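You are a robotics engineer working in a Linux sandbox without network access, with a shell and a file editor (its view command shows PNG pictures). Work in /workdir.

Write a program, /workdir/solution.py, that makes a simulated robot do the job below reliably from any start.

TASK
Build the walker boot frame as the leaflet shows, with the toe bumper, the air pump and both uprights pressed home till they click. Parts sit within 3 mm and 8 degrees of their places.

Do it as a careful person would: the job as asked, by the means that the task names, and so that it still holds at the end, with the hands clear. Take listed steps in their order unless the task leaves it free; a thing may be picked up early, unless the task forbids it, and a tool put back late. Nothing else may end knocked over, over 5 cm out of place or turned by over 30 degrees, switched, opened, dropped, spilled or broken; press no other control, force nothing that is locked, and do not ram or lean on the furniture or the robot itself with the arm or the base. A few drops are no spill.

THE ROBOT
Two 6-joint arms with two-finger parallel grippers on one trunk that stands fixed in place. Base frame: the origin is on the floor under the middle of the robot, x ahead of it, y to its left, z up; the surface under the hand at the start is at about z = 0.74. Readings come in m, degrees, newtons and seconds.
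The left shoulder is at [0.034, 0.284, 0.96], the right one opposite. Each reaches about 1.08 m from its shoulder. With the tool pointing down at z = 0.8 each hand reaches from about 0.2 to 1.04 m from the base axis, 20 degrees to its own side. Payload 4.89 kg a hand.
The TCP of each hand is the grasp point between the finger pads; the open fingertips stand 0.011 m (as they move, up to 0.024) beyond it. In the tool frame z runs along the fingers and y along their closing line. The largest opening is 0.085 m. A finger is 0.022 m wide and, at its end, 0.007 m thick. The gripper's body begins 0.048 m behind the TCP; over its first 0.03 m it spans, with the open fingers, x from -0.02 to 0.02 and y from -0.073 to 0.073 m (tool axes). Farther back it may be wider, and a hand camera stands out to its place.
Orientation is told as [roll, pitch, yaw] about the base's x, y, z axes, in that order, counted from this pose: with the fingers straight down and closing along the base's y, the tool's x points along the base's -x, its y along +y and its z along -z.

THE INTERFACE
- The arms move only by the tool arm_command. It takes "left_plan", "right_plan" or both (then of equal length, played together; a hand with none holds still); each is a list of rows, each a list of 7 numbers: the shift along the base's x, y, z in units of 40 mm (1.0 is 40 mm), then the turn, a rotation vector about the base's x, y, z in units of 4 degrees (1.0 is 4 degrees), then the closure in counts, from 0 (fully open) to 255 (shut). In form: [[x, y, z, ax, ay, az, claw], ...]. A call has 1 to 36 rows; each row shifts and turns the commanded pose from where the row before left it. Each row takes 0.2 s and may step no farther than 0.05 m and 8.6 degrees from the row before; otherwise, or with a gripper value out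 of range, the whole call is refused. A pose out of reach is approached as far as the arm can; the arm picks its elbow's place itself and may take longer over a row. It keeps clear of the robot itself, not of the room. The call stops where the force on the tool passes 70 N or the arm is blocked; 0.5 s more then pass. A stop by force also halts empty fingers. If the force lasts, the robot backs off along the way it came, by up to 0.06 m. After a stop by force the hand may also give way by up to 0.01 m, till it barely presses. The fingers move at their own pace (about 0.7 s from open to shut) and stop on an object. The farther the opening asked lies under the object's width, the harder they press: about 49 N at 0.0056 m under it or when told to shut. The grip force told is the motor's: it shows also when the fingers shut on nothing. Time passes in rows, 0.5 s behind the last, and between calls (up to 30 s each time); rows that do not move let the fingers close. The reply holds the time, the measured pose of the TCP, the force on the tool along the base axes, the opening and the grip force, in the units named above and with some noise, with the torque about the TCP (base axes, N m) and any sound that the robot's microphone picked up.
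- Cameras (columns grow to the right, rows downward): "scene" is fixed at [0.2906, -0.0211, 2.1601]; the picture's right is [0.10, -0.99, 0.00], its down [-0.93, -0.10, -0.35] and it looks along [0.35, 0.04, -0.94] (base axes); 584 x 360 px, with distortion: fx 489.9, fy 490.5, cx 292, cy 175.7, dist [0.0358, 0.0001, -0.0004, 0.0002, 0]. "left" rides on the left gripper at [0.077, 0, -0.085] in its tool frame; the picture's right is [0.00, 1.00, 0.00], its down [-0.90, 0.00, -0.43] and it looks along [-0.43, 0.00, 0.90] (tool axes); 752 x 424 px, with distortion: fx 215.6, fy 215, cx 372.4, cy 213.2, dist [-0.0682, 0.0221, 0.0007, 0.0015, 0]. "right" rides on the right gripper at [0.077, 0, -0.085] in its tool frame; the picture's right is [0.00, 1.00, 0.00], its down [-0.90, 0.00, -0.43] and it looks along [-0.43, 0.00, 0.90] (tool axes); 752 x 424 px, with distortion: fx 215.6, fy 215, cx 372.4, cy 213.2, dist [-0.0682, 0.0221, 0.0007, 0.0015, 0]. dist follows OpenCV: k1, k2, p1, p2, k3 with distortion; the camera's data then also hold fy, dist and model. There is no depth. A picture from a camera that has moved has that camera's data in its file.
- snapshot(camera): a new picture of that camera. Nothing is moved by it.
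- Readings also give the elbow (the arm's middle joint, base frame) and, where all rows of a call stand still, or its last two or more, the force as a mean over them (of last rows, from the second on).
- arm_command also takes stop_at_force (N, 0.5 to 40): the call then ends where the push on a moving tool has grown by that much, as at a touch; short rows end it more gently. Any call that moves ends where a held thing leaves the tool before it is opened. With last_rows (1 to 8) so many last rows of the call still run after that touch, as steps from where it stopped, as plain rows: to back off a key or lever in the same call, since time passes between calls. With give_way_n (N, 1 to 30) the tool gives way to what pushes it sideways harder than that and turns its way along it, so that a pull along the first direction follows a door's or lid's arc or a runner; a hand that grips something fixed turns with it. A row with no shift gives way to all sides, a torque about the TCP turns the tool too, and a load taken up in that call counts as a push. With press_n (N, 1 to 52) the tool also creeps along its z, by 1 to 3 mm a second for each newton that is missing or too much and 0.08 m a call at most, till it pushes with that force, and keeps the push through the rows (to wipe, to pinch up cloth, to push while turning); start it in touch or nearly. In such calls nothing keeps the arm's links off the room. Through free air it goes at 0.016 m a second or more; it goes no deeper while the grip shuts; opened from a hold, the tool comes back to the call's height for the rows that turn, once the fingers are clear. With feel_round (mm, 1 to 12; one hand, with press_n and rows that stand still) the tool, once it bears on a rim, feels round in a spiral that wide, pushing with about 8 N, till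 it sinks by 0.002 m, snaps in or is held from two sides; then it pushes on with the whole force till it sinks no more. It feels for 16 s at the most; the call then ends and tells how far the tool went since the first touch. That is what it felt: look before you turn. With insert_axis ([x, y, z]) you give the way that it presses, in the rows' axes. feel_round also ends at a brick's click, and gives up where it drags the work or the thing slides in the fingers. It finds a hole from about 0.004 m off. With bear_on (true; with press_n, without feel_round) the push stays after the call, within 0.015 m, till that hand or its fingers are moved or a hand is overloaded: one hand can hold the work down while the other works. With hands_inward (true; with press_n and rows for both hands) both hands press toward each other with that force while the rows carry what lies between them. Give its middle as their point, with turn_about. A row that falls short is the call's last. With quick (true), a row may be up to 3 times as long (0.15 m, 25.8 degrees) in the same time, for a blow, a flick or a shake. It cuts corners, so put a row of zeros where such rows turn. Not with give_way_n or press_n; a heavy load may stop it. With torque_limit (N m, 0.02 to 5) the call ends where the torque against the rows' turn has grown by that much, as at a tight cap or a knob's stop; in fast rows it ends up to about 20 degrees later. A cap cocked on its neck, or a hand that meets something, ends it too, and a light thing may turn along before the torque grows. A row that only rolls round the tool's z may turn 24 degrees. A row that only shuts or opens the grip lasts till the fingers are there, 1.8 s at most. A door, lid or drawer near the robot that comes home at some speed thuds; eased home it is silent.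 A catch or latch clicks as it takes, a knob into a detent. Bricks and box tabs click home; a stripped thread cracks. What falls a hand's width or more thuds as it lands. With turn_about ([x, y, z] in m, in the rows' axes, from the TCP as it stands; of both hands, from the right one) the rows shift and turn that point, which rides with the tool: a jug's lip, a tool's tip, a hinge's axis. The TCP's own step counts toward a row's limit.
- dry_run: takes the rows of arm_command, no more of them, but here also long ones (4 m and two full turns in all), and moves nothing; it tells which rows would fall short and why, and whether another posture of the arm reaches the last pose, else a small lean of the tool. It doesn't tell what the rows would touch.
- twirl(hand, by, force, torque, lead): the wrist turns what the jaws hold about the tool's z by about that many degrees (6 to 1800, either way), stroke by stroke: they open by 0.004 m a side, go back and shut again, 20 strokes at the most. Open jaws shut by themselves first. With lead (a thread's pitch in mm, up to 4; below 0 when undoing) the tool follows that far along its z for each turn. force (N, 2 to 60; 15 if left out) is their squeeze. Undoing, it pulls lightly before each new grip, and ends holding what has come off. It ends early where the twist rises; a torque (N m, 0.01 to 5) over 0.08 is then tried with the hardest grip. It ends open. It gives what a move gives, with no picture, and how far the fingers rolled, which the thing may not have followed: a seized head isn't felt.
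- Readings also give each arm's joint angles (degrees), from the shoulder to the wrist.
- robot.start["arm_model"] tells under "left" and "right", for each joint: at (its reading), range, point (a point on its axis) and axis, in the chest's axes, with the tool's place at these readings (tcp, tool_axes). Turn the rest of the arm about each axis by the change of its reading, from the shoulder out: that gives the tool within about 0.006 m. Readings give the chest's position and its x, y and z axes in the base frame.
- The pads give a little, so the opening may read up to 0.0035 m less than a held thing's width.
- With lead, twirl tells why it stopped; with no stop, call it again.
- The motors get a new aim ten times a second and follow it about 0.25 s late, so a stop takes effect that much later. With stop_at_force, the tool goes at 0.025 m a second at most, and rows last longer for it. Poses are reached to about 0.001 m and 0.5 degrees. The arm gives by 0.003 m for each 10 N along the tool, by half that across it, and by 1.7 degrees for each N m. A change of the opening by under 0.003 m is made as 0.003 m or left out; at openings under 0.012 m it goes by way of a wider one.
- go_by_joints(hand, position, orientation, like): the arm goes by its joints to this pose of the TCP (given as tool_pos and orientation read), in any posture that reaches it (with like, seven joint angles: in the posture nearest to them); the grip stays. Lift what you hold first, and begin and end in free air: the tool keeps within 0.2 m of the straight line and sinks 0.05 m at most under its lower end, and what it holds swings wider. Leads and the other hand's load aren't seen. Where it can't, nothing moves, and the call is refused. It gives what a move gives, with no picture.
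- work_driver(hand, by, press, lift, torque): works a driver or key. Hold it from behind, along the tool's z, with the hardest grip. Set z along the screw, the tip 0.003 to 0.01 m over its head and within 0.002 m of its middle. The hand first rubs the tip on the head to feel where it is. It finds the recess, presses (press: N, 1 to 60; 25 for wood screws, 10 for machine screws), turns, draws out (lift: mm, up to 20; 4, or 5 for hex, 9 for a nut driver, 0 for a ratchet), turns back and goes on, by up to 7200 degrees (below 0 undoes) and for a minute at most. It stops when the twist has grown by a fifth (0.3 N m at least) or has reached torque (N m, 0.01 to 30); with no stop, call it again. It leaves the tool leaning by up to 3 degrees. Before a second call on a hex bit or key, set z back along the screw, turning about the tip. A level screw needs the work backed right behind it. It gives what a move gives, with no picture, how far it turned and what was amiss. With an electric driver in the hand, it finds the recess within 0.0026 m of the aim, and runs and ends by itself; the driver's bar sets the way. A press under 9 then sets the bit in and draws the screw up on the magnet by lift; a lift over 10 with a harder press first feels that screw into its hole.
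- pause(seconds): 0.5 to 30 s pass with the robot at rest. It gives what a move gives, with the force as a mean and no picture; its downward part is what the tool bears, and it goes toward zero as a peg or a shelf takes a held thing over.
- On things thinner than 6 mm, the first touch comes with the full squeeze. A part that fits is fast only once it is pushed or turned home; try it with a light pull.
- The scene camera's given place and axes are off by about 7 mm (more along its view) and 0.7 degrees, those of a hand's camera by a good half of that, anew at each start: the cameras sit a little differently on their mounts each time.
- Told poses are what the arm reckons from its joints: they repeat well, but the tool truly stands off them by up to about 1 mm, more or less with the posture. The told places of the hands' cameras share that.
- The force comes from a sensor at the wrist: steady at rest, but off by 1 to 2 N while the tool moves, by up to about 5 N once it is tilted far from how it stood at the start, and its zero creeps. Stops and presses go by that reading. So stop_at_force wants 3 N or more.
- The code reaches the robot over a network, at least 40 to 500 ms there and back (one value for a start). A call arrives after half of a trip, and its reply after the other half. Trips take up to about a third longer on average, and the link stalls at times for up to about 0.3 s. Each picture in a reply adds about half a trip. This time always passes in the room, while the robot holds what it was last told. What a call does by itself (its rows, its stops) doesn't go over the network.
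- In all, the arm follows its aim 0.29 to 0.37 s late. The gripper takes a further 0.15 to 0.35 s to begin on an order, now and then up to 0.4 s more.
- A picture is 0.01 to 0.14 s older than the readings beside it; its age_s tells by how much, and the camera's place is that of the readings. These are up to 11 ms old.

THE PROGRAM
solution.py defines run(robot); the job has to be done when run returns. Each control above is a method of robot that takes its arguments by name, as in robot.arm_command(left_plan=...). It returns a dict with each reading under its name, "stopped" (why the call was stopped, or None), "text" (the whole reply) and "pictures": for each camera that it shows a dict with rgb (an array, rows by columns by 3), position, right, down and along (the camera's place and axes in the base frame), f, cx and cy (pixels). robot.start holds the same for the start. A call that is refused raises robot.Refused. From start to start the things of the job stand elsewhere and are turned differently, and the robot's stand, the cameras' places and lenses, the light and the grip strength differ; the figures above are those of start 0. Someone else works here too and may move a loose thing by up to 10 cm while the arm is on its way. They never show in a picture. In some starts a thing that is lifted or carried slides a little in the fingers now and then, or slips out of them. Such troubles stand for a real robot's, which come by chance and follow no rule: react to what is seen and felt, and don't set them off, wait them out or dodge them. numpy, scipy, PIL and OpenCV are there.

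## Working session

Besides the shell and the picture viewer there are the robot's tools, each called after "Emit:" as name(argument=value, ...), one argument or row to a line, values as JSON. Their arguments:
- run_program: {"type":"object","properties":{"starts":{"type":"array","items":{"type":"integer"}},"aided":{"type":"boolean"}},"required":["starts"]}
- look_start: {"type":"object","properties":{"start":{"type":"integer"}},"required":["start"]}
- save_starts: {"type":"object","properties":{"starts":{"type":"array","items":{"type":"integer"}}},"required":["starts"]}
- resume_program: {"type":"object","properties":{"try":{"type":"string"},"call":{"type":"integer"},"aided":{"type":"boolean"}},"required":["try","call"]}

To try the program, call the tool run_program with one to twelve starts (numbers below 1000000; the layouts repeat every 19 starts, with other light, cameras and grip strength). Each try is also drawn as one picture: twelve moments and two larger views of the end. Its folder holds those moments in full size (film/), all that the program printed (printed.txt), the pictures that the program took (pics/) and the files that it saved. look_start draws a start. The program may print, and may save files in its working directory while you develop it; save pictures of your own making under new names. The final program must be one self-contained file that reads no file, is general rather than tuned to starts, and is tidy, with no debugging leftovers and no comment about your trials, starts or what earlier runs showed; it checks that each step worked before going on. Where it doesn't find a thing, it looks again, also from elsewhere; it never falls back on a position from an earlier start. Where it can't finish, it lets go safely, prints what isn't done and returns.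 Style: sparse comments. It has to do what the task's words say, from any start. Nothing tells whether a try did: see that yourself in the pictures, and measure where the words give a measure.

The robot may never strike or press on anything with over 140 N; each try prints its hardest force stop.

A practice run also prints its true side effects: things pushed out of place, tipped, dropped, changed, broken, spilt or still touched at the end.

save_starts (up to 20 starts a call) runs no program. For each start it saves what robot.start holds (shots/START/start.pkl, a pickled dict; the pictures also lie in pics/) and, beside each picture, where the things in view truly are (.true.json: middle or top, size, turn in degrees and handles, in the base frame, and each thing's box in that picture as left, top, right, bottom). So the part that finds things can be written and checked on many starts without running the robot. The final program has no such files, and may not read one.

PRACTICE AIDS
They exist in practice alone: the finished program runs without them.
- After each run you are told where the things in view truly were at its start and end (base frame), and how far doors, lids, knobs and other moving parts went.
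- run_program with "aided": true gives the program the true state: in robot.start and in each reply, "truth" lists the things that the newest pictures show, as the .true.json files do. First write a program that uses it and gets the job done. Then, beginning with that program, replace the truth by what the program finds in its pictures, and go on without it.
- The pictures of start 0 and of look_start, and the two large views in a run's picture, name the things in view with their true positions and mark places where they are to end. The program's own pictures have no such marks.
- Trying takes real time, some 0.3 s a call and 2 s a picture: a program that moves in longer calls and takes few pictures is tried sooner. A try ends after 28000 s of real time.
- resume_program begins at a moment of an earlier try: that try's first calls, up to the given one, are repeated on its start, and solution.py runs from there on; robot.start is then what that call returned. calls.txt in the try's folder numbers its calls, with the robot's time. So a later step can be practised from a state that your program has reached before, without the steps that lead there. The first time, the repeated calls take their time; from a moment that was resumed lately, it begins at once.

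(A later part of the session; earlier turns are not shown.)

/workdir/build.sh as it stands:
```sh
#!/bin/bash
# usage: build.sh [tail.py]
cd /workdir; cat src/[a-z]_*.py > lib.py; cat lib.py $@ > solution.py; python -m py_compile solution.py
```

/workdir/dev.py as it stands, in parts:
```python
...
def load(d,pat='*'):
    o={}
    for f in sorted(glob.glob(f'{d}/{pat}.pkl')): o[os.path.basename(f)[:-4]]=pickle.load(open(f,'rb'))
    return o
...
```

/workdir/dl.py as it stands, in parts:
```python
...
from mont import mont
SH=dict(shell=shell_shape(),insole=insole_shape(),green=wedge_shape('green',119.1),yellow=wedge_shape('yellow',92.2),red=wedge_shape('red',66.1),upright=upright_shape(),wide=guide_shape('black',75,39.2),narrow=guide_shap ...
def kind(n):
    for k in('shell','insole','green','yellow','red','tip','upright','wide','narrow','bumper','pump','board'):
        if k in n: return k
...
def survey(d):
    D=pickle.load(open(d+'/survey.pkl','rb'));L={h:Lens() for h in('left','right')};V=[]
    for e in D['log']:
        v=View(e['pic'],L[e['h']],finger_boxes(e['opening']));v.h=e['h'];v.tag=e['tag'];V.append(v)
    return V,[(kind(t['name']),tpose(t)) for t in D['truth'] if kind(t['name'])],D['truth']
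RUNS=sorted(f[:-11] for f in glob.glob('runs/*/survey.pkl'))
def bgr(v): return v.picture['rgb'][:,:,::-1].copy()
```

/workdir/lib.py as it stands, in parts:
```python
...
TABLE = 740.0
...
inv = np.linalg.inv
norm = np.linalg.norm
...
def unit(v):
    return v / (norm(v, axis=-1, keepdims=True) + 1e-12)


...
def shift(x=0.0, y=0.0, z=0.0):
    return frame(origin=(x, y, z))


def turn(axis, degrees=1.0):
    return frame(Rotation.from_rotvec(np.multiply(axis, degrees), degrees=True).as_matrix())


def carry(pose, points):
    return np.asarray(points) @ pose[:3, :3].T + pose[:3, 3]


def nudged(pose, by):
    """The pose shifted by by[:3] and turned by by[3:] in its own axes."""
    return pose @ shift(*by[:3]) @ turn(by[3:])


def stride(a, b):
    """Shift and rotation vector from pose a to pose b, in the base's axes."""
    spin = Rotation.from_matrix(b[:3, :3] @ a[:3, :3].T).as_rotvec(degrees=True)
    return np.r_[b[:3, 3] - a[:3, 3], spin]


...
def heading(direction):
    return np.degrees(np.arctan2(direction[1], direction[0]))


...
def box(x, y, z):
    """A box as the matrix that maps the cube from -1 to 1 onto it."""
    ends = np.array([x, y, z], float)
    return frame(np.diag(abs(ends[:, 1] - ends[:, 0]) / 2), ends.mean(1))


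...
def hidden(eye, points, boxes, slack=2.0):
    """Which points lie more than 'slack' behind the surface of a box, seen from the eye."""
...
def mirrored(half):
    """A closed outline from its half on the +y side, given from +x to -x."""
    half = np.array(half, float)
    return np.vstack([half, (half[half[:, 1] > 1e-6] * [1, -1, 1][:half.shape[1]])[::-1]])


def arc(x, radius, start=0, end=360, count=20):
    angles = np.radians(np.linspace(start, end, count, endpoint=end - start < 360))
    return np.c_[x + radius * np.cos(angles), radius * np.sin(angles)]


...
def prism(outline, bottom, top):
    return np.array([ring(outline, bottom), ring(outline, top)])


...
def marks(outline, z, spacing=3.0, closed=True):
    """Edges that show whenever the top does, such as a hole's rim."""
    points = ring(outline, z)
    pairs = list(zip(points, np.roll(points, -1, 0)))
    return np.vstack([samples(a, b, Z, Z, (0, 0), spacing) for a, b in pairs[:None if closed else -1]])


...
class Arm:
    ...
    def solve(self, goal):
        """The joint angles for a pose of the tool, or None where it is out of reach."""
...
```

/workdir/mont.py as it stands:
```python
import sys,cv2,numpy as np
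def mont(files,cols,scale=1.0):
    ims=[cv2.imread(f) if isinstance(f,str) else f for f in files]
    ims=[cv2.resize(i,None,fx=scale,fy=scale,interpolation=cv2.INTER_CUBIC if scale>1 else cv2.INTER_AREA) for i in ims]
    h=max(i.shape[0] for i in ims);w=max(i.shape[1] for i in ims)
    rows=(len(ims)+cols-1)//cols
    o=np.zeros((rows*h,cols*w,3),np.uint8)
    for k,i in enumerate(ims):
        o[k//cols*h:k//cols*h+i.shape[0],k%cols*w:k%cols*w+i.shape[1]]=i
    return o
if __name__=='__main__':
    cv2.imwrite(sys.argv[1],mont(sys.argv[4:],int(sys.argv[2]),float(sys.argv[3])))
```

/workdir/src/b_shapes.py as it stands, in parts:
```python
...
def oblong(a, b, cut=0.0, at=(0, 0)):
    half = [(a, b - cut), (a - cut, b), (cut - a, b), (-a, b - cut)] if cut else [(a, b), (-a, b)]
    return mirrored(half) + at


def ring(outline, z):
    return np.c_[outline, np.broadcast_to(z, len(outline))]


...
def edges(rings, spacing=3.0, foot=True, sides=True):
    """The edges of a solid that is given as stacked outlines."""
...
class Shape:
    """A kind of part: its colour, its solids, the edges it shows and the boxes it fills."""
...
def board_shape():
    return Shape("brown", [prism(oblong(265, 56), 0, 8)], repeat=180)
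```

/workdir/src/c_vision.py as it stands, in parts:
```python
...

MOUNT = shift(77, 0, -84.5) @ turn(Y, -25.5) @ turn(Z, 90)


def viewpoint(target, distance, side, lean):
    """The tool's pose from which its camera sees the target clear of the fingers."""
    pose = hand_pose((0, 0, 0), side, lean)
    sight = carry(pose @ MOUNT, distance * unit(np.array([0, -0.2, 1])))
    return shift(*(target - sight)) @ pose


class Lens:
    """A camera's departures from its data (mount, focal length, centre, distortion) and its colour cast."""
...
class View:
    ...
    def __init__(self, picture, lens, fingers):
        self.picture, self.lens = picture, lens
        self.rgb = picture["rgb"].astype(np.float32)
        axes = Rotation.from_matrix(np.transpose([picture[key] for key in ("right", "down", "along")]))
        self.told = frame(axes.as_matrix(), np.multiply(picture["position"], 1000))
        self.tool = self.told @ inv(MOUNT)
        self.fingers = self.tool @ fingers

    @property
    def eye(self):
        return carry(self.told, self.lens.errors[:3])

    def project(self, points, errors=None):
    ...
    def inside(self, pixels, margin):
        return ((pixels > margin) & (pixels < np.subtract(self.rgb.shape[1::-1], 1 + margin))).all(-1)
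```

```bash
cd /workdir && python - <<'E'
s=open('src/c_vision.py').read()
s=s.replace('''MOUNT = shift(77, 0, -84.5) @ turn(Y, -25.5) @ turn(Z, 90)
''','''MOUNT = shift(77, 0, -84.5) @ turn(Y, -25.5) @ turn(Z, 90)
WORKTOP = np.array([[610, -560], [1140, 620]])

# Against the table's colour: log red/green, log blue/green, tolerance, least and most log brightness.
COLOURS = {
    "green": (-0.81, -0.37, 0.35, -3, 3), "yellow": (0.09, -0.95, 0.40, -3, 3), "red": (0.89, 0.10, 0.40, -3, 3),
    "teal": (-0.85, 0.18, 0.35, -3, 3), "navy": (-0.23, 0.62, 0.20, -3, -0.3), "blue": (-0.52, 0.68, 0.28, -3, 3),
    "brown": (0.15, -0.19, 0.13, -3, 3), "grey": (-0.09, 0.19, 0.13, -1.1, 3), "white": (-0.08, 0.14, 0.10, -0.15, 3),
    "black": (-0.06, 0.16, 0.22, -5, -0.72),
}
''')
s=s.replace('''        self.rgb = picture["rgb"].astype(np.float32)
''','''        self.rgb = cv2.GaussianBlur(picture["rgb"].astype(np.float32), (0, 0), 0.6)
''')
s=s.replace('''        self.fingers = self.tool @ fingers
''','''        self.fingers = self.tool @ fingers
        self.tones = self.table_tones()
''')
s=s.rstrip()+'''

    def open_to(self, points, blockers=(), slack=2.0):
        """Which points the camera has a free sight of."""
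        free = self.inside(self.project(points), 2)
        boxes = np.concatenate([self.fingers, np.reshape(blockers, (-1, 4, 4))])
        free[free] = ~hidden(self.eye, points[free], boxes, slack)
        return free

    def table_tones(self):
        """Each pixel's two hue figures and its brightness, counted from those of the table."""
        logs = np.log(self.rgb + 8)
        tones = np.dstack([logs[..., 0] - logs[..., 1], logs[..., 2] - logs[..., 1], logs.mean(2)])
        points = grid(WORKTOP + [[20, 80], [-40, -60]], 10, TABLE).reshape(-1, 3)
        column, row = self.project(points[self.open_to(points)]).astype(int).T
        seen = tones[row, column]
        if len(seen) > 1500 or not self.lens.tints:
            counts, *bins = np.histogram2d(*seen[:, :2].T, 80, [[-0.4, 0.4], [-0.6, 0.2]])
            peak = np.unravel_index(cv2.GaussianBlur(counts, (0, 0), 1.5).argmax(), counts.shape)
            self.lens.tints.append([bins[i][peak[i]] + 0.005 for i in (0, 1)])
        tint = np.median(self.lens.tints[-9:], 0)
        table = seen[norm(seen[:, :2] - tint, axis=1) < 0.06, 2]
        return tones - np.float32([*tint, np.median(table) if len(table) > 20 else 5.0])

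    def likeness(self, colour):
        """From -1 where a pixel is unlike the colour to 1 where it is like it."""
        red, blue, tolerance, least, most = COLOURS[colour]
        hue = 3 * (1 - np.hypot(self.tones[..., 0] - red, self.tones[..., 1] - blue) / tolerance)
        light = 8 * np.minimum(self.tones[..., 2] - least, most - self.tones[..., 2])
        return np.clip(np.minimum(hue, light), -1, 1)


def grid(corners, cell, z):
    xs, ys = (np.arange(corners[0][i], corners[1][i], cell) for i in (0, 1))
    return np.stack(np.meshgrid(xs, ys, [z], indexing="ij"), -1)[:, :, 0]


def trace(view, shape, pose, blockers, reach):
    """The shape's visible edge points, the picture's edges near them, their normals and their weights."""
    points, axes = carry(pose, shape.edges[:, :3]), pose[:3, :3]
    first, second, widths = shape.edges[:, 6:9], shape.edges[:, 9:12], shape.edges[:, 12:]
    sight = view.eye - points
    scale = view.picture["f"] / norm(sight, axis=1)
    facing = np.stack([(side @ axes.T * unit(sight)).sum(1) for side in (first, second)], 1)
    crease = ((first * second).sum(1) < 0.6) & ((facing * widths).min(1) * scale > 3)
    shown = np.where(widths[:, 0] > 0, (facing.prod(1) <= 0) | crease, facing[:, 0] > 0.25)
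    pixels = view.project(points)
    along = view.project(points + 0.1 * shape.edges[:, 3:6] @ axes.T) - pixels
    shown &= view.inside(pixels, reach + 4) & (norm(along, axis=1) > 0.03 * scale)
    own = pose @ shape.boxes if len(shape.solids) > 1 else np.empty((0, 4, 4))
    shown[shown] = view.open_to(points[shown], np.concatenate([blockers, own]))
    points, pixels, along = points[shown], pixels[shown], unit(along[shown])
    across = along[:, ::-1] * [1, -1]
    if not len(points):
        return points, pixels, across, np.zeros(0)
    offsets = np.arange(-reach - 1.5, reach + 1.6, 0.5)
    lines = pixels[:, None] + across[:, None] * offsets[:, None]
    profile = np.mean([cv2.remap(view.rgb, np.float32(lines + k * along[:, None]), None, cv2.INTER_CUBIC)
                       for k in (-1, 0, 1)], 0)
    slope, offsets = norm(profile[:, 2:] - profile[:, :-2], axis=2), offsets[2:-2]
    before, here, after = slope[:, :-2], slope[:, 1:-1], slope[:, 2:]
    merit = ((here > before) & (here >= after)) * np.sqrt(here) * np.exp(-0.8 * (offsets / reach) ** 2)
    best = np.arange(len(points)), merit.argmax(1)
    before, here, after = before[best], here[best], after[best]
    found = offsets[best[1]] + np.clip(0.25 * (before - after) / np.minimum(before - 2 * here + after, -1e-6), -1, 1)
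    weights = (merit[best] > 0) * here ** 2 / (here ** 2 + 36)
    return points, pixels + across * found[:, None], across, weights


class Fit:
    """A shape's pose, free to move about a pivot by about 'spread', and how well the pictures bear it out."""

    def __init__(self, shape, pose, spread, blockers, pivot=None):
        self.shape, self.first, self.spread, self.blockers = shape, pose, np.array(spread, float), blockers
        self.pivot = shift(*carry(pose, shape.middle)) if pivot is None else pivot
        self.change = np.zeros(6)
        self.support, self.seen = 0.0, 0

    def motion(self, change):
        return nudged(self.pivot, change) @ inv(self.pivot)

    @property
    def pose(self):
        return self.motion(self.change) @ self.first


def adjust(fits, views, reaches=(5, 3, 1.5, 1.5), lens=None):
    """Moves the shapes onto the edges in the views; given a lens, corrects that as well."""
    spread = np.concatenate([fit.spread for fit in fits] + [Lens.SPREAD] * bool(lens))
    for reach in reaches:
        traces = []
        for (k, fit), view in itertools.product(enumerate(fits), views):
            points, *rest = trace(view, fit.shape, fit.pose, fit.blockers, reach)
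            traces.append((k, view, carry(inv(fit.motion(fit.change)), points), *rest))

        def misses(values):
            moves = [fit.motion(values[6 * k:6 * k + 6]) for k, fit in enumerate(fits)]
            errors = values[-10:] if lens else None
            return np.concatenate([((view.project(carry(moves[k], points), errors) - pixels) * across).sum(1)
                                   for k, view, points, pixels, across, _ in traces])

        values = np.concatenate([fit.change for fit in fits] + ([lens.errors] if lens else []))
        weights = np.concatenate([entry[-1] for entry in traces])
        owners = np.concatenate([np.full(len(entry[-1]), entry[0]) for entry in traces])
        miss = misses(values)
        slopes = np.array([misses(values + 0.01 * step) - miss for step in np.diag(spread)]).T * 100
        step = np.zeros(len(values))
        for width in np.geomspace(reach / 2, max(0.3, reach / 6), 6):
            trust = 6 * weights / (1 + ((miss + slopes @ step) / width) ** 2)
            normal = slopes.T * trust @ slopes + np.eye(len(values))
            step = -np.linalg.solve(normal, slopes.T * trust @ miss + values / spread)
        values = values + step * spread
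        close = weights * (abs(miss + slopes @ step) < 0.8)
        for k, fit in enumerate(fits):
            fit.change, fit.seen = values[6 * k:6 * k + 6], int((owners == k).sum())
            fit.support = close[owners == k].sum() / max(fit.seen, 1)
        if lens:
            lens.errors = values[-10:]
    return fits[0]


def stencil(view, shape, pose, centre, cell, radius):
    """The shape as seen on a level plane round 'centre': positive within its outline, negative just outside."""
    mask = np.zeros((2 * radius + 1,) * 2, np.uint8)
    for solid in shape.solids:
        rays = carry(pose, solid) - view.eye
        flat = view.eye[:2] + rays[..., :2] * (centre[2] - view.eye[2]) / np.minimum(rays[..., 2:], -1)
        cells = np.int32(((flat - centre[:2]) / cell + radius)[..., ::-1] * 16)
        walls = np.stack([cells[:-1], np.roll(cells[:-1], 1, 1), np.roll(cells[1:], 1, 1), cells[1:]], 2)
        for face in (cells[0], cells[-1], *walls.reshape(-1, 4, 2)):
            cv2.fillPoly(mask, [face], 1, shift=4)
    border = cv2.dilate(mask, cv2.getStructuringElement(cv2.MORPH_ELLIPSE, (7, 7))) - mask
    inner = mask * 2.0 - cv2.erode(mask, np.ones((7, 7)))
    return np.float32(inner / max(inner.sum(), 1) - border / max(border.sum(), 1)) / 2


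def spot(view, shape, rest, blockers, corners, count=3):
    """Likely poses, with their scores, of a shape that lies as in 'rest' but for its place and heading."""
    level = carry(rest, shape.middle)[2]
    length, width = np.sort(np.ptp(carry(rest, shape.points), axis=0)[:2])[::-1]
    cell = np.clip(length / 70, 1.2, 6)
    radius = int((0.55 * length + 1.2 * np.ptp(carry(rest, shape.points)[:, 2])) / cell) + 5
    corners = np.clip(np.clip(corners, *WORKTOP), view.eye[:2] - 420, view.eye[:2] + 420)
    points = grid(corners + np.array([[-1], [1]]) * radius * cell, cell, level)
    rough = points[::3, ::3]
    free = view.open_to(rough.reshape(-1, 3), blockers).reshape(rough.shape[:2])
    evidence = cv2.remap(view.likeness(shape.colour), np.float32(view.project(points)), None, cv2.INTER_LINEAR)
    evidence *= cv2.resize(np.float32(free), evidence.shape[::-1])
    near, wide = (cv2.GaussianBlur(evidence, (0, 0), share * width / cell) for share in (0.3, 0.9))
    peaks = np.where(near > -0.2, near - 0.7 * wide, 0)[radius:-radius, radius:-radius]

    def best_near(at, yaws, slack):
        low = np.maximum(np.subtract(at, slack), radius)
        high = np.minimum(np.add(at, slack + 1), np.subtract(evidence.shape, radius))
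        window = evidence[low[0] - radius:high[0] + radius, low[1] - radius:high[1] + radius]
        results = []
        for yaw in yaws:
            kernel = stencil(view, shape, lying(points[at], yaw), points[at], cell, radius)
            scores = cv2.matchTemplate(window, kernel, cv2.TM_CCORR)
            results.append((scores.max(), tuple(low + np.unravel_index(scores.argmax(), scores.shape)), yaw))
        return max(results)

    def lying(place, yaw):
        return shift(*place) @ turn(Z, yaw) @ shift(*-carry(rest, shape.middle)) @ rest

    found = []
    pitch = np.degrees(8 * cell / length)
    for _ in range(count):
        if not peaks.size or peaks.max() < 0.15:
            break
        peak = np.unravel_index(peaks.argmax(), peaks.shape)
        cv2.circle(peaks, (int(peak[1]), int(peak[0])), int(0.6 * length / cell), 0, -1)
        yaws = np.arange(0, shape.repeat, pitch)
        _, at, yaw = best_near(tuple(np.add(peak, radius)), yaws, int(0.45 * length / cell))
        for around in (yaw, yaw + 180)[:1 + (shape.repeat > 180)]:
            fine = around + np.linspace(-1.5, 1.5, 13) * pitch if len(yaws) > 1 else yaws
            score, place, exact = best_near(at, fine, 8)
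            found.append((score, lying(points[place], exact)))
    return sorted(found, key=lambda entry: -entry[0])


'''
open('src/c_vision.py','w').write(s)
s=open('src/b_shapes.py').read()
s=s.rstrip()+'''


def leaflet_shape():
    rings = [ring(oblong(210, 96), 0), ring(oblong(210, 1, 0, (0, 56)), 265)]
    slope = shift(0, -96) @ turn(X, -30) @ box((-210, 210), (0, 60), (0, 306))
    return Shape("white", [np.array(rings)], boxes=[slope])


'''
open('src/b_shapes.py','w').write(s)
s=open('dl.py').read()
s=s.replace("board=board_shape())","board=board_shape(),leaflet=leaflet_shape())").replace("'pump','board')","'pump','board','leaflet')")
open('dl.py','w').write(s)
E
./build.sh; cat > d1.py <<'E'
from dl import *
import sys
NONE=np.empty((0,4,4))
def err(k,P,T):
    s=SH[k];b=None
    for k2,Q in T:
        if k2==k:
            d=norm((carry(P,s.middle)-carry(Q,s.middle))[:2]);a=abs((heading(P[:3,0])-heading(Q[:3,0])+s.repeat/2)%s.repeat-s.repeat/2)
            if b is None or d<b[0]: b=(d,a)
    return b
if __name__=='__main__':
  for k in sys.argv[1:]:
    rows=[];t0=time.time();n=0
    for d in RUNS:
        V,T,raw=survey(d)
        for i,v in enumerate(V):
            if v.tag!='survey': continue
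            rest=shift(0,0,{'insole':758,'upright':761}.get(k,740));n+=1
            bl=np.concatenate([P@SH[k2].boxes for k2,P in T if k2 in('leaflet','shell') and k2!=k])
            for sc,P in spot(v,SH[k],rest,bl,WORKTOP):
                if sc<.2: continue
                f=adjust([Fit(SH[k],P,(5,5,4,.5,.5,5),bl)],[v]);e=err(k,f.pose,T)
                rows.append((sc,f.support,f.seen,*e,d[10:],i,sc+f.support))
    good=[r for r in rows if r[3]<14 and r[4]<6];bad=[r for r in rows if not(r[3]<14 and r[4]<6)]
    G=np.array([r[:5] for r in good]);print(k,f'{(time.time()-t0)/n:.2f}s good',len(good),'score',np.percentile(G[:,0],[10,50,90]).round(2),'sup',np.percentile(G[:,1],[10,50,90]).round(2),'n',np.median(G[:,2]),'err',np.median(G[:,3:],0).round(1))
    best={}
    for r in good: best[r[5]]=max(best.get(r[5],0),r[7])
    print('   best per start',np.round(sorted(best.values()),2),' bad:',[(*np.round(r[:5],2).tolist(),r[5],r[6]) for r in sorted(bad,key=lambda r:-r[7])[:3]])
E
python d1.py shell insole green yellow red pump 2>&1 | tail -30 & python d1.py upright wide narrow tip bumper board leaflet 2>&1 | tail -30; wait
```

```text
shell 0.60s good 76 score [0.5  0.62 0.81] sup [0.54 0.76 0.86] n 367.5 err [4.4 0.3]
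   best per start [1.46 1.55 1.58 1.61 1.65 1.68 1.69 1.69 1.7 ]  bad: [(0.54, 0.4, 457.0, 24.44, 0.26, 'tart22', 1), (0.51, 0.43, 330.0, 31.78, 1.2, 'tart204', 0), (0.51, 0.33, 502.0, 6.0, 172.32, 'tart413', 2)]
insole 0.42s good 58 score [0.77 0.85 0.88] sup [0.87 0.96 0.98] n 236.0 err [3.7 0.3]
   best per start [1.76 1.81 1.82 1.83 1.83 1.83 1.85 1.86 1.87]  bad: [(0.62, 0.44, 236.0, 3.39, 172.49, 'tart309', 3), (0.62, 0.44, 236.0, 3.39, 172.49, 'tart309', 3), (0.63, 0.43, 230.0, 7.76, 171.98, 'tart22', 3)]
green 0.47s good 65 score [0.49 0.79 0.86] sup [0.83 0.97 0.99] n 145.0 err [3.7 0.5]
   best per start [1.73 1.79 1.8  1.82 1.84 1.84 1.84 1.84 1.85]  bad: [(0.8, 0.53, 144.0, 3.5, 179.49, 'tart309', 0), (0.8, 0.53, 144.0, 3.5, 179.49, 'tart309', 0), (0.77, 0.55, 144.0, 2.12, 179.56, 'tart2', 0)]
yellow 0.51s good 42 score [0.64 0.8  0.88] sup [0.89 0.95 0.97] n 129.0 err [4.4 0.2]
   best per start [1.68 1.74 1.76 1.78 1.79 1.81 1.83 1.83 1.85]  bad: [(0.75, 0.59, 149.0, 3.27, 179.37, 'tart309', 0), (0.75, 0.59, 149.0, 4.17, 179.97, 'tart2', 1), (0.75, 0.58, 149.0, 7.08, 179.85, 'tart22', 0)]
red 0.57s good 18 score [0.82 0.87 0.89] sup [0.94 0.98 0.99] n 110.5 err [3.4 0.3]
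   best per start [1.76 1.82 1.85 1.86 1.86 1.87 1.87 1.87 1.87]  bad: [(0.26, 0.91, 23.0, 529.12, 6.66, 'tart55', 2), (0.24, 0.93, 32.0, 293.22, 91.99, 'tart204', 0), (0.23, 0.93, 32.0, 964.64, 94.52, 'tart204', 17)]
pump 0.26s good 66 score [0.5  0.68 0.76] sup [0.5  0.58 0.65] n 60.0 err [8.7 0.2]
   best per start [1.24 1.36 1.36 1.37 1.39 1.4  1.48 1.54 1.61]  bad: [(0.62, 0.84, 55.0, 18.54, 0.13, 'tart108', 3), (0.62, 0.84, 55.0, 18.54, 0.13, 'tart108', 3), (0.69, 0.7, 62.0, 16.46, 0.08, 'tart108', 2)]
upright 0.41s good 67 score [0.72 0.85 0.9 ] sup [0.82 0.91 0.98] n 182.0 err [5.6 0.3]
   best per start [1.78 1.79 1.81 1.82 1.83 1.84 1.85 1.89 1.92]  bad: [(0.38, 0.94, 85.0, 635.44, 2.77, 'tart413', 17), (0.48, 0.82, 96.0, 540.06, 175.37, 'tart126', 17), (0.47, 0.83, 98.0, 624.94, 178.09, 'tart204', 17)]
wide 0.42s good 55 score [0.63 0.69 0.77] sup [0.83 0.89 0.94] n 114.0 err [4.4 0.2]
   best per start [1.59 1.62 1.63 1.65 1.65 1.66 1.66 1.71 1.74]  bad: [(0.63, 0.73, 114.0, 17.15, 0.15, 'tart413', 3), (0.59, 0.71, 104.0, 15.92, 0.25, 'tart108', 3), (0.59, 0.71, 104.0, 17.83, 0.24, 'tart108', 3)]
narrow 0.39s good 112 score [0.57 0.65 0.73] sup [0.88 0.95 0.98] n 123.5 err [4.6 0.3]
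   best per start [1.6  1.63 1.66 1.69 1.71 1.72 1.72 1.74 1.82]  bad: [(0.71, 0.95, 127.0, 14.16, 0.18, 'tart126', 3), (0.7, 0.95, 127.0, 14.16, 0.18, 'tart126', 3), (0.38, 0.84, 47.0, 19.2, 0.86, 'tart204', 2)]
tip 0.32s good 84 score [0.47 0.63 0.82] sup [0.64 0.81 0.87] n 52.0 err [5.2 0.8]
   best per start [1.47 1.63 1.63 1.66 1.69 1.7  1.71 1.72 1.73]  bad: [(0.46, 0.89, 28.0, 415.48, 64.66, 'tart126', 17), (0.58, 0.67, 38.0, 345.26, 65.97, 'tart126', 2), (0.6, 0.65, 52.0, 15.16, 0.79, 'tart204', 2)]
bumper 0.67s good 73 score [0.62 0.78 0.88] sup [0.88 0.96 0.99] n 97.0 err [5.1 0.3]
   best per start [1.78 1.8  1.83 1.85 1.86 1.87 1.88 1.88 1.88]  bad: [(0.68, 0.97, 71.0, 17.93, 0.13, 'tart204', 3), (0.68, 0.97, 71.0, 17.77, 0.16, 'tart204', 3), (0.63, 0.62, 77.0, 9.29, 177.59, 'tart309', 3)]
board 0.27s good 41 score [0.22 0.27 0.35] sup [0.41 0.53 0.76] n 316.0 err [4.4 0.5]
   best per start [0.87 0.92 0.92 0.94 1.02 1.02 1.04 1.05 1.05]  bad: [(0.32, 0.48, 428.0, 22.3, 0.35, 'tart309', 19), (0.31, 0.47, 428.0, 17.7, 0.58, 'tart126', 19), (0.32, 0.46, 434.0, 39.26, 0.27, 'tart55', 3)]
Traceback (most recent call last):
  File "/workdir/d1.py", line 25, in <module>
    G=np.array([r[:5] for r in good]);print(k,f'{(time.time()-t0)/n:.2f}s good',len(good),'score',np.percentile(G[:,0],[10,50,90]).round(2),'sup',np.percentile(G[:,1],[10,50,90]).round(2),'n',np.median(G[:,2]),'err',np.median(G[:,3:],0).round(1))
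                                                                                                                ~^^^^^
IndexError: too many indices for array: array is 1-dimensional, but 2 were indexed
```

```bash
cd /workdir && python - <<'E'
s=open('src/c_vision.py').read()
s=s.replace('''def adjust(fits, views, reaches=(5, 3, 1.5, 1.5), lens=None):
    """Moves the shapes onto the edges in the views; given a lens, corrects that as well."""''','''def adjust(fits, views, reaches=(5, 3, 1.5, 1.5), lens=None, guesses=None):
    """Moves the shapes onto the edges in the views; given a lens, corrects that as well.

    'guesses' holds a pose for each view, by which the first round finds its edges."""''')
s=s.replace('''            points, *rest = trace(view, fit.shape, fit.pose, fit.blockers, reach)
            traces.append((k, view, carry(inv(fit.motion(fit.change)), points), *rest))
''','''            pose = guesses[view] if guesses else fit.pose
            points, *rest = trace(view, fit.shape, pose, fit.blockers, reach)
            traces.append((k, view, carry(fit.first @ inv(pose), points), *rest))
        widest, guesses = 20 if guesses else reach / 2, None
''')
s=s.replace("np.geomspace(reach / 2, max(0.3, reach / 6), 6)","np.geomspace(widest, max(0.3, reach / 6), 6)")
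open('src/c_vision.py','w').write(s)
E
./build.sh; cat > d2.py <<'E'
from d1 import *
import sys
res={}
def blk(T,skip): return np.concatenate([P@SH[k2].boxes for k2,P in T if P is not skip and k2!='board'])
for d in RUNS[int(sys.argv[1])::2]:
    V,T,raw=survey(d);ins=[P for k,P in T if k=='insole'][0];c=carry(ins,SH['insole'].middle)[:2]
    for h in('left','right'):
        C=[v for v in V if v.h==h and v.tag=='cal'];g={};lens=C[0].lens
        for v in C:
            fs=[adjust([Fit(SH['insole'],P,(5,5,5,.5,.5,5),NONE)],[v]) for sc,P in spot(v,SH['insole'],shift(0,0,758),NONE,[c-30,c+30],1)]
            g[v]=max(fs,key=lambda f:f.support).pose
        f=adjust([Fit(SH['insole'],g[C[0]],(8,8,3,.3,.3,3),NONE)],C,(2,3,1.5,1.5),lens,g);e1=lens.errors.copy()
        print(d[10:],h[0],len(C),f'{f.support:.2f}',e1.round(2).tolist(),'z %.2f'%f.pose[2,3],stride(ins,f.pose).round(2).tolist())
        W=[v for v in V if v.h==h];fits=[]
        for k,P in T:
            if k in('board','leaflet','pump','tip'): continue
            c2=carry(P,SH[k].middle);near=[v for v in W if norm(v.eye-c2)<270 and v.open_to(c2[None])[0]]
            if len(near)>1: fits.append(adjust([Fit(SH[k],P,(2,2,2,.3,.3,1),blk(T,P))],near))
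        adjust(fits,[v for v in W if v.tag!='survey'],(2,1.5),lens)
        print('      all:',(lens.errors-e1).round(2).tolist(),'dz',[round(float(f.change[2]),1) for f in fits],'%.2f'%np.mean([f.support for f in fits]))
        res[d,h]=lens.errors
pickle.dump(res,open(f'lens{sys.argv[1]}.pkl','wb'))
E
python d2.py 0 > /tmp/a & python d2.py 1 > /tmp/b; wait; cat /tmp/a /tmp/b
```

```text
tart2 l 6 0.95 [2.99, 1.59, -3.36, 0.21, -0.02, -0.28, -0.0, -0.73, -0.45, -0.0] z 757.53 [-0.7, 1.32, -0.47, 0.05, -0.18, 0.45]
      all: [0.09, 0.28, -0.88, 0.04, 0.05, 0.17, 0.0, 0.44, 0.06, 0.0] dz [-0.3, -0.4, -0.2, -0.9, 0.1, -1.1, -0.5, -0.2] 0.86
tart2 r 6 0.97 [-0.0, -0.21, 0.59, -0.6, 0.07, -0.1, 0.0, -0.48, 0.11, -0.0] z 757.05 [-0.54, -0.35, -0.95, 0.09, 0.1, 0.29]
      all: [0.1, -0.11, -0.29, 0.12, -0.01, 0.01, 0.0, 0.11, -0.64, 0.0] dz [-1.0, -1.1, -1.4, -1.3, -1.5, -1.1] 0.88
tart126 l 6 0.94 [1.91, 0.37, 1.53, 0.33, 0.73, -0.24, -0.0, -0.58, -0.02, -0.0] z 758.05 [-0.54, 1.64, 0.05, -0.04, 0.07, 0.14]
      all: [0.2, 0.48, -0.76, 0.1, -0.09, 0.38, 0.0, 0.24, 0.15, 0.0] dz [0.1, -0.1, -0.3, 0.4, -1.2, -0.4, 0.2, 0.2] 0.87
tart126 r 6 0.96 [2.92, -2.96, -2.65, -0.76, 0.11, -0.06, 0.0, -0.76, 0.44, -0.0] z 756.79 [1.71, -0.34, -1.21, 0.02, 0.15, -0.45]
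      all: [0.21, 0.77, -0.01, 0.2, 0.06, -0.11, -0.0, 0.42, 0.03, 0.0] dz [-1.2, -1.3, -1.4, -1.2, -1.4, -1.4] 0.87
tart22 l 6 0.94 [4.0, -2.22, 0.57, -0.1, 0.17, -0.21, -0.0, -0.42, -0.67, -0.0] z 757.52 [1.3, 0.13, -0.48, 0.06, 0.15, -0.37]
      all: [0.21, -0.09, -0.59, 0.06, -0.02, -0.08, 0.0, 0.06, -0.35, 0.0] dz [-0.2, -0.5, -0.6, -0.6, -0.6, -0.8, -0.7, -0.5] 0.84
tart22 r 6 0.96 [0.72, -1.54, 1.02, 0.02, 0.35, -0.1, -0.0, 0.04, -0.45, -0.0] z 757.59 [0.4, -0.96, -0.41, 0.07, 0.08, -0.27]
      all: [0.32, 0.12, -0.44, -0.1, -0.15, 0.02, 0.0, -0.26, 0.54, 0.0] dz [-0.6, -0.4, -0.9, -0.8, -0.6, -0.8] 0.86
tart37 l 6 0.96 [-2.67, -1.4, 1.89, -0.34, 0.33, -0.08, -0.0, -0.41, -0.24, -0.0] z 757.35 [-0.49, 0.3, -0.65, -0.04, 0.2, -0.1]
      all: [-0.19, 0.06, -0.19, 0.24, 0.04, -0.07, 0.0, -0.13, -0.93, -0.0] dz [-0.6, -0.4, -0.8, -0.7, -0.4, -1.3, -0.4] 0.85
tart37 r 6 0.98 [2.69, 2.04, 4.34, -0.09, -0.47, 0.14, -0.0, -0.45, -0.04, -0.0] z 757.96 [-0.39, -0.7, -0.04, 0.06, 0.14, -0.17]
      all: [-0.22, -0.37, -0.67, 0.17, 0.19, -0.1, 0.0, 0.43, -1.07, 0.0] dz [-0.2, -0.3, -0.3, -0.2, -0.3, -0.3] 0.88
tart55 l 6 0.95 [0.9, -3.15, -0.73, 0.17, 0.15, -0.19, 0.0, 0.06, -0.53, 0.0] z 757.40 [0.27, -0.06, -0.6, -0.04, 0.06, -0.13]
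      all: [-0.68, -0.12, 0.03, 0.03, 0.01, -0.28, -0.0, -0.99, -0.28, -0.0] dz [-0.3, -0.3, -0.6, -0.8, -0.3, -0.5, -0.1, -0.2] 0.84
tart55 r 6 0.98 [1.68, -2.35, 6.99, 0.5, -0.21, 0.69, -0.01, -0.4, -1.9, 0.0] z 757.78 [1.8, -1.03, -0.22, 0.04, -0.09, -0.22]
      all: [-0.56, -0.01, -2.15, -0.37, 0.18, -0.39, 0.01, -0.27, 1.64, -0.0] dz [-0.8, -0.8, -0.8, -0.6, -0.9, -1.1] 0.88
tart108 l 6 0.96 [1.08, 2.98, -10.87, -0.04, 0.33, 0.45, -0.0, 0.44, 0.07, -0.0] z 757.16 [-0.33, 0.03, -0.84, 0.1, 0.33, -0.4]
      all: [-0.02, 0.02, -1.66, 0.17, -0.09, -0.11, 0.01, -0.5, -0.71, 0.0] dz [-1.1, -0.8, -1.2, -0.9, -1.7, -1.5] 0.84
tart108 r 6 0.94 [-1.82, 2.57, -5.87, -0.09, -0.23, 0.26, 0.0, -0.31, -0.38, -0.0] z 757.41 [1.4, 1.62, -0.59, 0.14, -0.18, -0.69]
      all: [0.09, 0.11, -1.52, -0.05, 0.27, -0.38, 0.01, 0.85, 0.25, 0.0] dz [-0.9, -1.5, -1.1, -1.3, -1.0, -1.1] 0.83
tart204 l 6 0.92 [2.72, -1.21, 5.67, -0.01, 0.29, 0.31, -0.0, -0.5, -1.13, 0.0] z 758.40 [1.51, -0.91, 0.4, -0.06, 0.07, -0.66]
      all: [-0.25, -0.03, -0.81, -0.14, 0.12, -0.19, 0.0, -0.0, 0.58, -0.0] dz [1.1, 0.5, -0.1, 0.4, -0.2, 0.3, 0.5] 0.81
tart204 r 6 0.97 [-0.37, -1.58, -0.05, -0.13, -0.15, 0.23, 0.0, -0.41, -0.17, -0.0] z 757.39 [0.3, 0.13, -0.61, 0.08, 0.01, -0.61]
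      all: [0.0, 0.66, -1.26, -0.08, 0.04, -0.2, 0.01, -0.05, 0.97, 0.0] dz [-0.7, -0.6, -0.8, -0.8, -0.6, -0.5] 0.85
tart309 l 6 0.96 [-3.18, -1.67, 1.55, 0.06, 0.07, -0.13, -0.0, -0.73, -1.28, -0.0] z 758.16 [0.1, 0.48, 0.16, 0.03, -0.07, 0.21]
      all: [0.43, 0.23, -0.0, -0.06, -0.02, 0.0, 0.0, 0.41, 0.55, -0.0] dz [-0.0, -0.2, 0.3, -0.2, -0.4, -0.3] 0.89
tart309 r 6 0.97 [0.75, -1.07, -4.32, 0.04, 0.04, 0.01, -0.0, -0.66, -1.82, 0.0] z 758.00 [0.39, -0.64, 0.0, 0.13, -0.34, -0.12]
      all: [-0.23, 0.34, -1.49, -0.28, 0.26, -0.21, 0.01, 0.58, 1.49, -0.0] dz [-0.4, -0.5, -0.5, -0.5, -0.2, -0.2] 0.87
tart413 l 6 0.91 [0.36, 2.09, 4.7, 0.03, 0.19, 0.2, -0.01, -0.44, -1.69, 0.0] z 758.21 [1.61, -0.43, 0.21, 0.1, -0.1, -0.73]
      all: [-0.13, 0.5, -1.02, -0.25, 0.07, -0.34, 0.01, -0.22, 1.54, -0.0] dz [0.0, -0.3, -0.2, -0.3, 0.2, 0.2] 0.84
tart413 r 6 0.96 [-1.48, 0.38, 3.03, -0.07, -0.13, 0.46, 0.0, -0.37, 0.79, 0.0] z 757.67 [0.59, 0.09, -0.33, 0.2, 0.08, -0.81]
      all: [-0.91, -0.35, -0.29, 0.03, 0.23, -0.36, 0.0, -0.45, -0.5, 0.0] dz [-0.7, -0.9, -0.9, -0.9, -0.7, -1.0] 0.86
```

```bash
cd /workdir && cat >> dl.py <<'E'
NONE=np.empty((0,4,4))
def calibrated(d):
    V,T,raw=survey(d);R={**pickle.load(open('lens0.pkl','rb')),**pickle.load(open('lens1.pkl','rb'))}
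    for v in V: v.lens.errors=R[d,v.h]
    return V,T
def overlay(v,items,size=440,blockers=NONE,pad=8,dots=True):
    U=np.vstack([v.project(carry(P,s.points)) for s,P in items]);lo=np.clip(U.min(0)-pad,0,[740,412]).astype(int);hi=np.clip(U.max(0)+pad,lo+10,[752,424]).astype(int);k=size/max(hi-lo)
    im=cv2.resize(bgr(v)[lo[1]:hi[1],lo[0]:hi[0]],None,fx=k,fy=k,interpolation=cv2.INTER_CUBIC)
    for s,P in items if dots else []:
        pts,px,n,w=trace(v,s,P,blockers,1.5)
        for u,q,ww in zip(v.project(pts),px,w):
            cv2.circle(im,tuple(np.round((u-lo+.5)*k-.5).astype(int).tolist()),1,(0,0,255) if ww<.4 or norm(u-q)>.8 else (0,255,0),-1)
    return np.ascontiguousarray(im[::-1,::-1])
E
python - <<'E'
from dl import *
o=[]
for d in('runs/007_start2','runs/008_start55','runs/008_start309'):
    V,T=calibrated(d)
    for k in('pump','tip','shell','board'):
        P=[P for k2,P in T if k2==k][0];c=carry(P,SH[k].middle)
        vs=sorted([v for v in V if v.open_to(c[None])[0]],key=lambda v:norm(v.eye-c))
        v=vs[0 if k!='board' else 6]
        if k=='board': v=[v for v in V if v.tag=='survey'][3]
        f=adjust([Fit(SH[k],shift(0,0,-.6)@P,(1,1,.3,.1,.1,.7),NONE)],[v]);o.append(overlay(v,[(SH[k],f.pose)],480))
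cv2.imwrite('v/a.png',mont(o,4,1))
E
```

```text
(no output)
```

View /workdir/v/a.png

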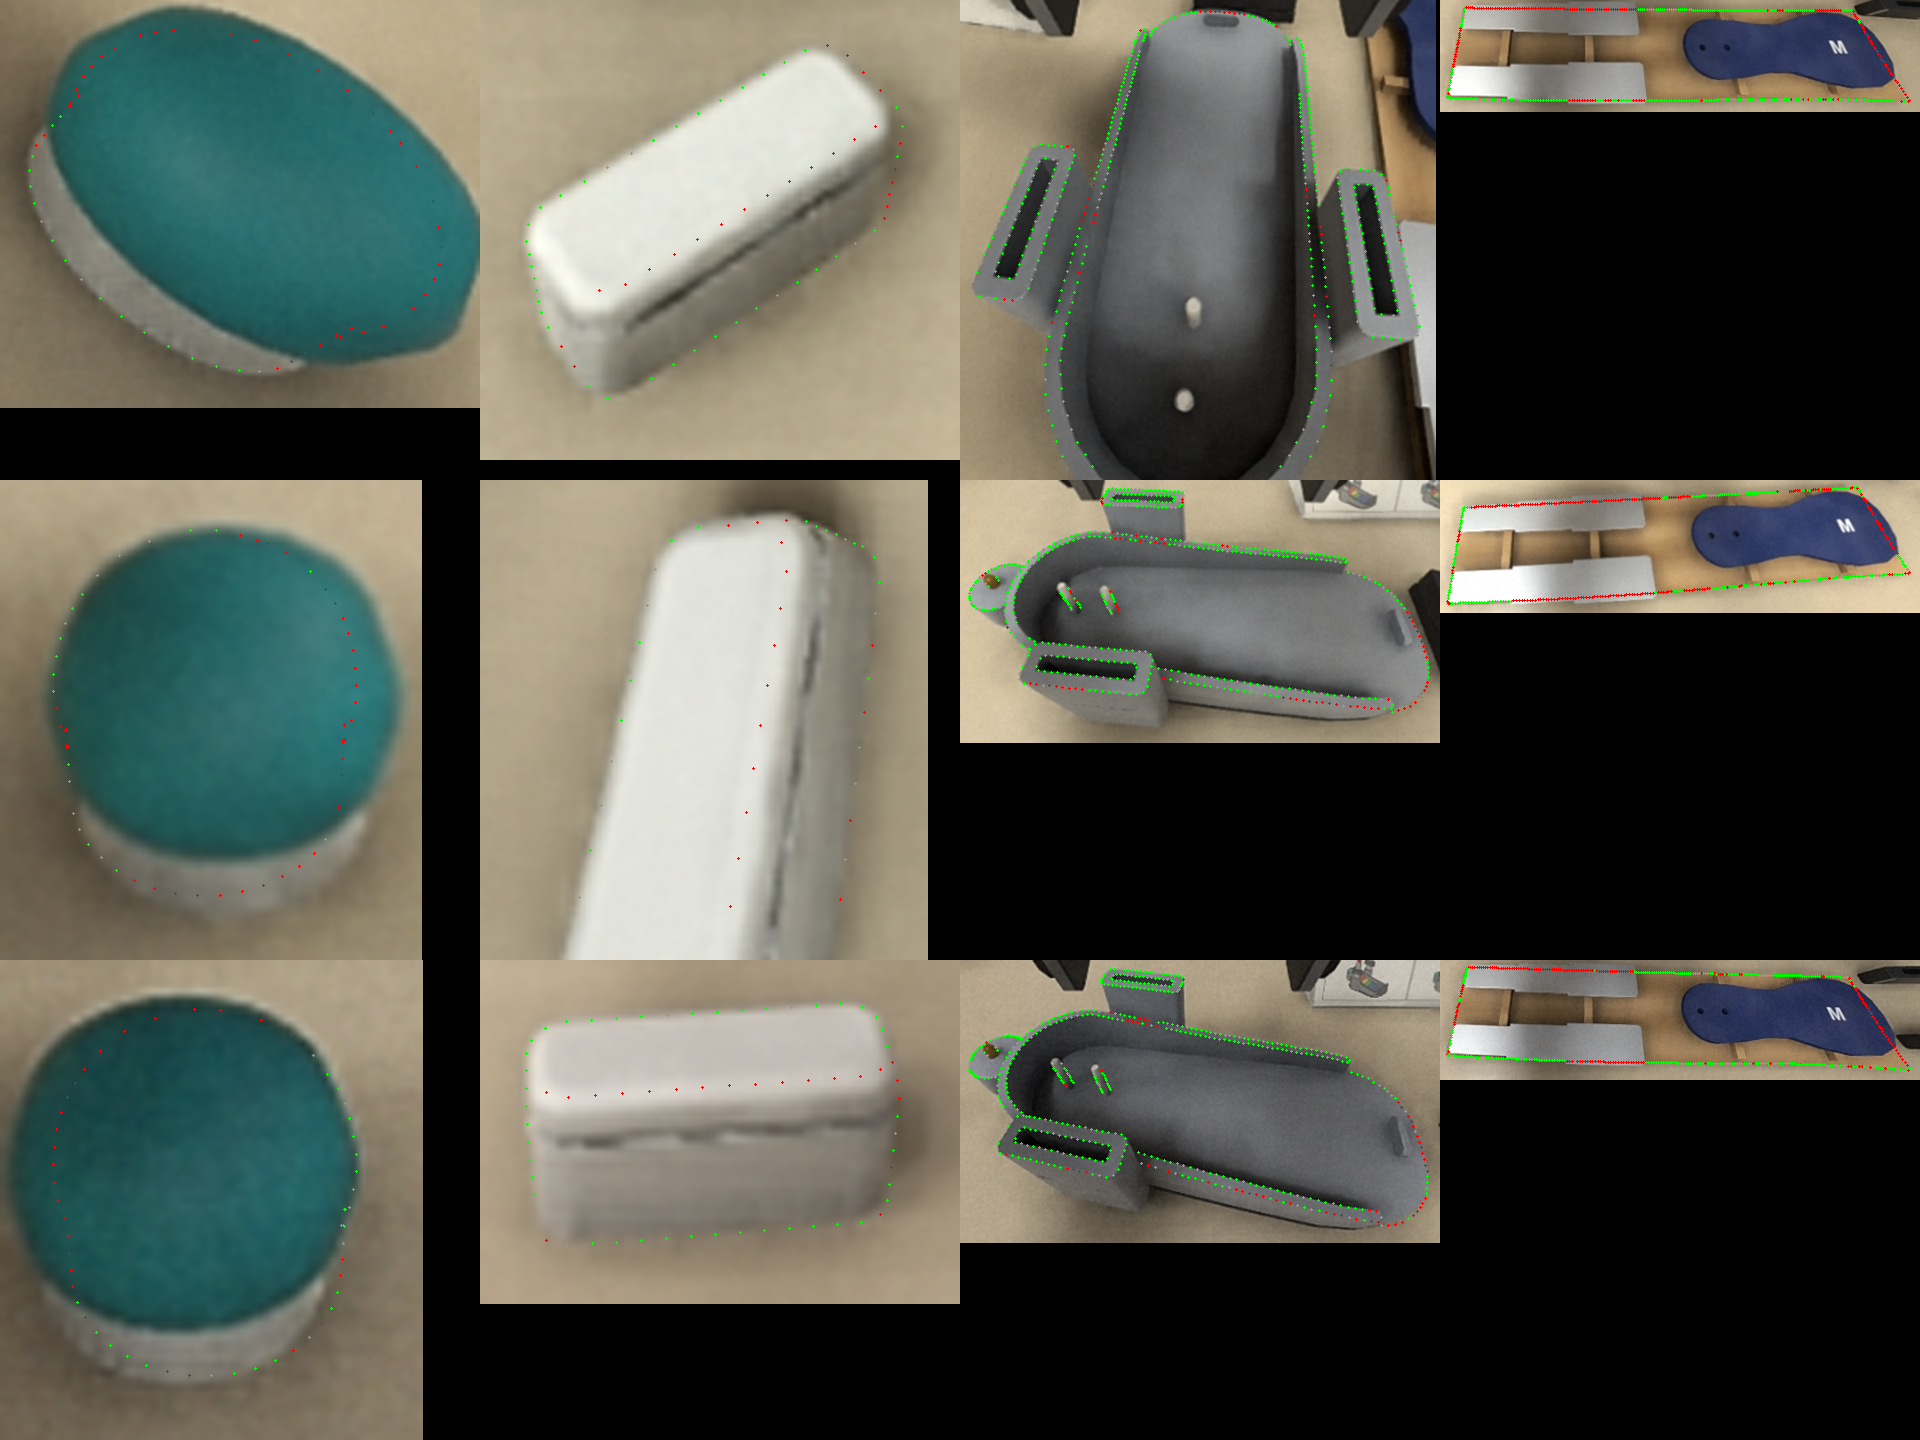

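```bash
cd /workdir && cat > d3.py <<'E'
from dl import *
import sys
from scipy.optimize import minimize
def pump(p):
    a,z0,c,rb=p;t=np.radians(np.linspace(-50,80,10))
    return Shape('teal',[prism(arc(0,rb,count=24),0,10),np.array([ring(arc(0,a*np.cos(u),count=24),z0+c*np.sin(u)) for u in t])],boxes=[box((-10,10),(-10,10),(5,28)),box((-13,13),(-13,13),(z0-3,z0+3))],repeat=1)
def tip(p):
    a,b,cut,r,H=p;t=np.radians([0,30,60,90])
    return Shape('white',[np.array([ring(oblong(a,b,cut),0)]+[ring(oblong(a-r+r*np.cos(u),b-r+r*np.cos(u),cut),H-r+r*np.sin(u)) for u in t])],repeat=180)
def board(p): return Shape('brown',[prism(oblong(p[0],p[1]),0,p[2])],repeat=180)
def bumper(p):
    o=mirrored([(p[0],0),(p[1],19.5),(p[2],33.5),(p[3],44),(p[4],p[5])]);return Shape('black',[np.array([ring(o,0),ring(o,p[6]),ring(o*[p[7]/20,p[8]/20],p[9])])])
def guide(p): return Shape('black',[prism(oblong(p[0],p[1],p[2]),0,p[3])],[marks(oblong(p[4],p[5]),p[3])])
def upright(p):
    half=[(215,p[2]-p[3]),(215-p[4],p[2]),(150,p[2]),(150,p[1]),(85,p[1]),(85,p[0]),(p[4],p[0]),(0,p[0]-p[3])];return Shape('grey',[prism(mirrored(half),-p[5],p[5])])
k=sys.argv[1];fn,p0={'pump':(pump,[19,21,12.5,15]),'tip':(tip,[22,8,1.5,2.5,24]),'board':(board,[265,56,8]),'bumper':(bumper,[16,14.3,8.8,-.4,-15.5,46.9,34,18.4,19.2,36]),'wide':(guide,[37.5,8,1.8,28,19.6,3.6]),'upright':(upright,[22,19,16,2,2,3])}[k]
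sets=[]
for d in RUNS:
    if '204' in d or '413' in d: continue
    V,T=calibrated(d)
    for k2,P in T:
        if k2!=k: continue
        c=carry(P,SH[k].middle);bl=np.concatenate([Q@SH[k3].boxes for k3,Q in T if Q is not P and k3!='board'])
        for h in('left','right'):
            vs=sorted([v for v in V if v.h==h and v.open_to(c[None],bl)[0] and norm(v.eye-c)<(300 if k!='tip' else 230)],key=lambda v:norm(v.eye-c))[:3]
            if len(vs)>1: sets.append([vs,shift(0,0,-.6)@P,bl])
sets=sets[::max(1,len(sets)//8)];p=np.array(p0,float)
for it in range(3):
    s=fn(p)
    for e in sets: e[1]=adjust([Fit(s,e[1],(1,1,.2,.05,.05,1),e[2])],e[0],(3,1.5)).pose
    def cost(p):
        s=fn(p);c=0;n=0
        for vs,P,bl in sets:
            for v in vs:
                pts,px,nn,w=trace(v,s,P,bl,2);r=((v.project(pts)-px)*nn).sum(1);c+=(w*np.exp(-r*r/.5)).sum();n+=len(r)
        return -c/n
    for i in range(len(p)):
        ds=np.array([-1,-.5,-.25,0,.25,.5,1])*(1 if it<2 else .5);cs=[cost(p+d*np.eye(len(p))[i]) for d in ds];p[i]+=ds[np.argmin(cs)]
    print(k,len(sets),p.round(2),round(cost(p),3))
s=fn(p);cv2.imwrite(f'v/{k}.png',mont([overlay(e[0][0],[(s,e[1])],330,e[2]) for e in sets[:4]],4))
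E
(for k in pump board wide; do python d3.py $k; done) > /tmp/a 2>&1 & (for k in tip bumper upright; do python d3.py $k; done) > /tmp/b 2>&1; wait; cat /tmp/a /tmp/b; python mont.py v/a.png 1 1 v/pump.png v/tip.png v/bumper.png
```

```text
pump 4 [18.75 21.25 13.   15.25] -0.458
pump 4 [18.75 21.25 13.25 15.25] -0.484
pump 4 [18.75 21.25 13.38 15.12] -0.497
board 7 [265.  56.   8.] -0.558
board 7 [265.  56.   8.] -0.572
board 7 [265.  56.   8.] -0.576
wide 11 [37.    7.75  1.8  28.   19.6   3.6 ] -0.769
wide 11 [37.    7.75  1.8  28.   19.6   3.6 ] -0.794
wide 11 [37.    7.75  1.92 28.   19.6   3.6 ] -0.796
tip 13 [21.    7.75  2.5   2.25 24.  ] -0.537
tip 13 [21.25  7.5   2.5   2.   24.  ] -0.716
tip 13 [21.38  7.5   2.62  2.   24.  ] -0.739
bumper 14 [ 16.25  14.3    8.3   -0.9  -15.5   46.65  34.    17.9   19.2   36.  ] -0.753
bumper 14 [ 16.    14.3    8.3   -0.9  -15.5   46.4   34.    17.65  19.2   36.  ] -0.767
bumper 14 [ 16.    14.3    8.3   -0.9  -15.5   46.4   34.    17.65  19.2   36.  ] -0.772
upright 14 [21.75 18.75 15.75  3.    3.    3.  ] -0.663
upright 14 [21.75 18.75 15.75  3.25  4.    2.75] -0.695
upright 14 [21.88 18.75 15.75  3.25  4.12  2.62] -0.717
```

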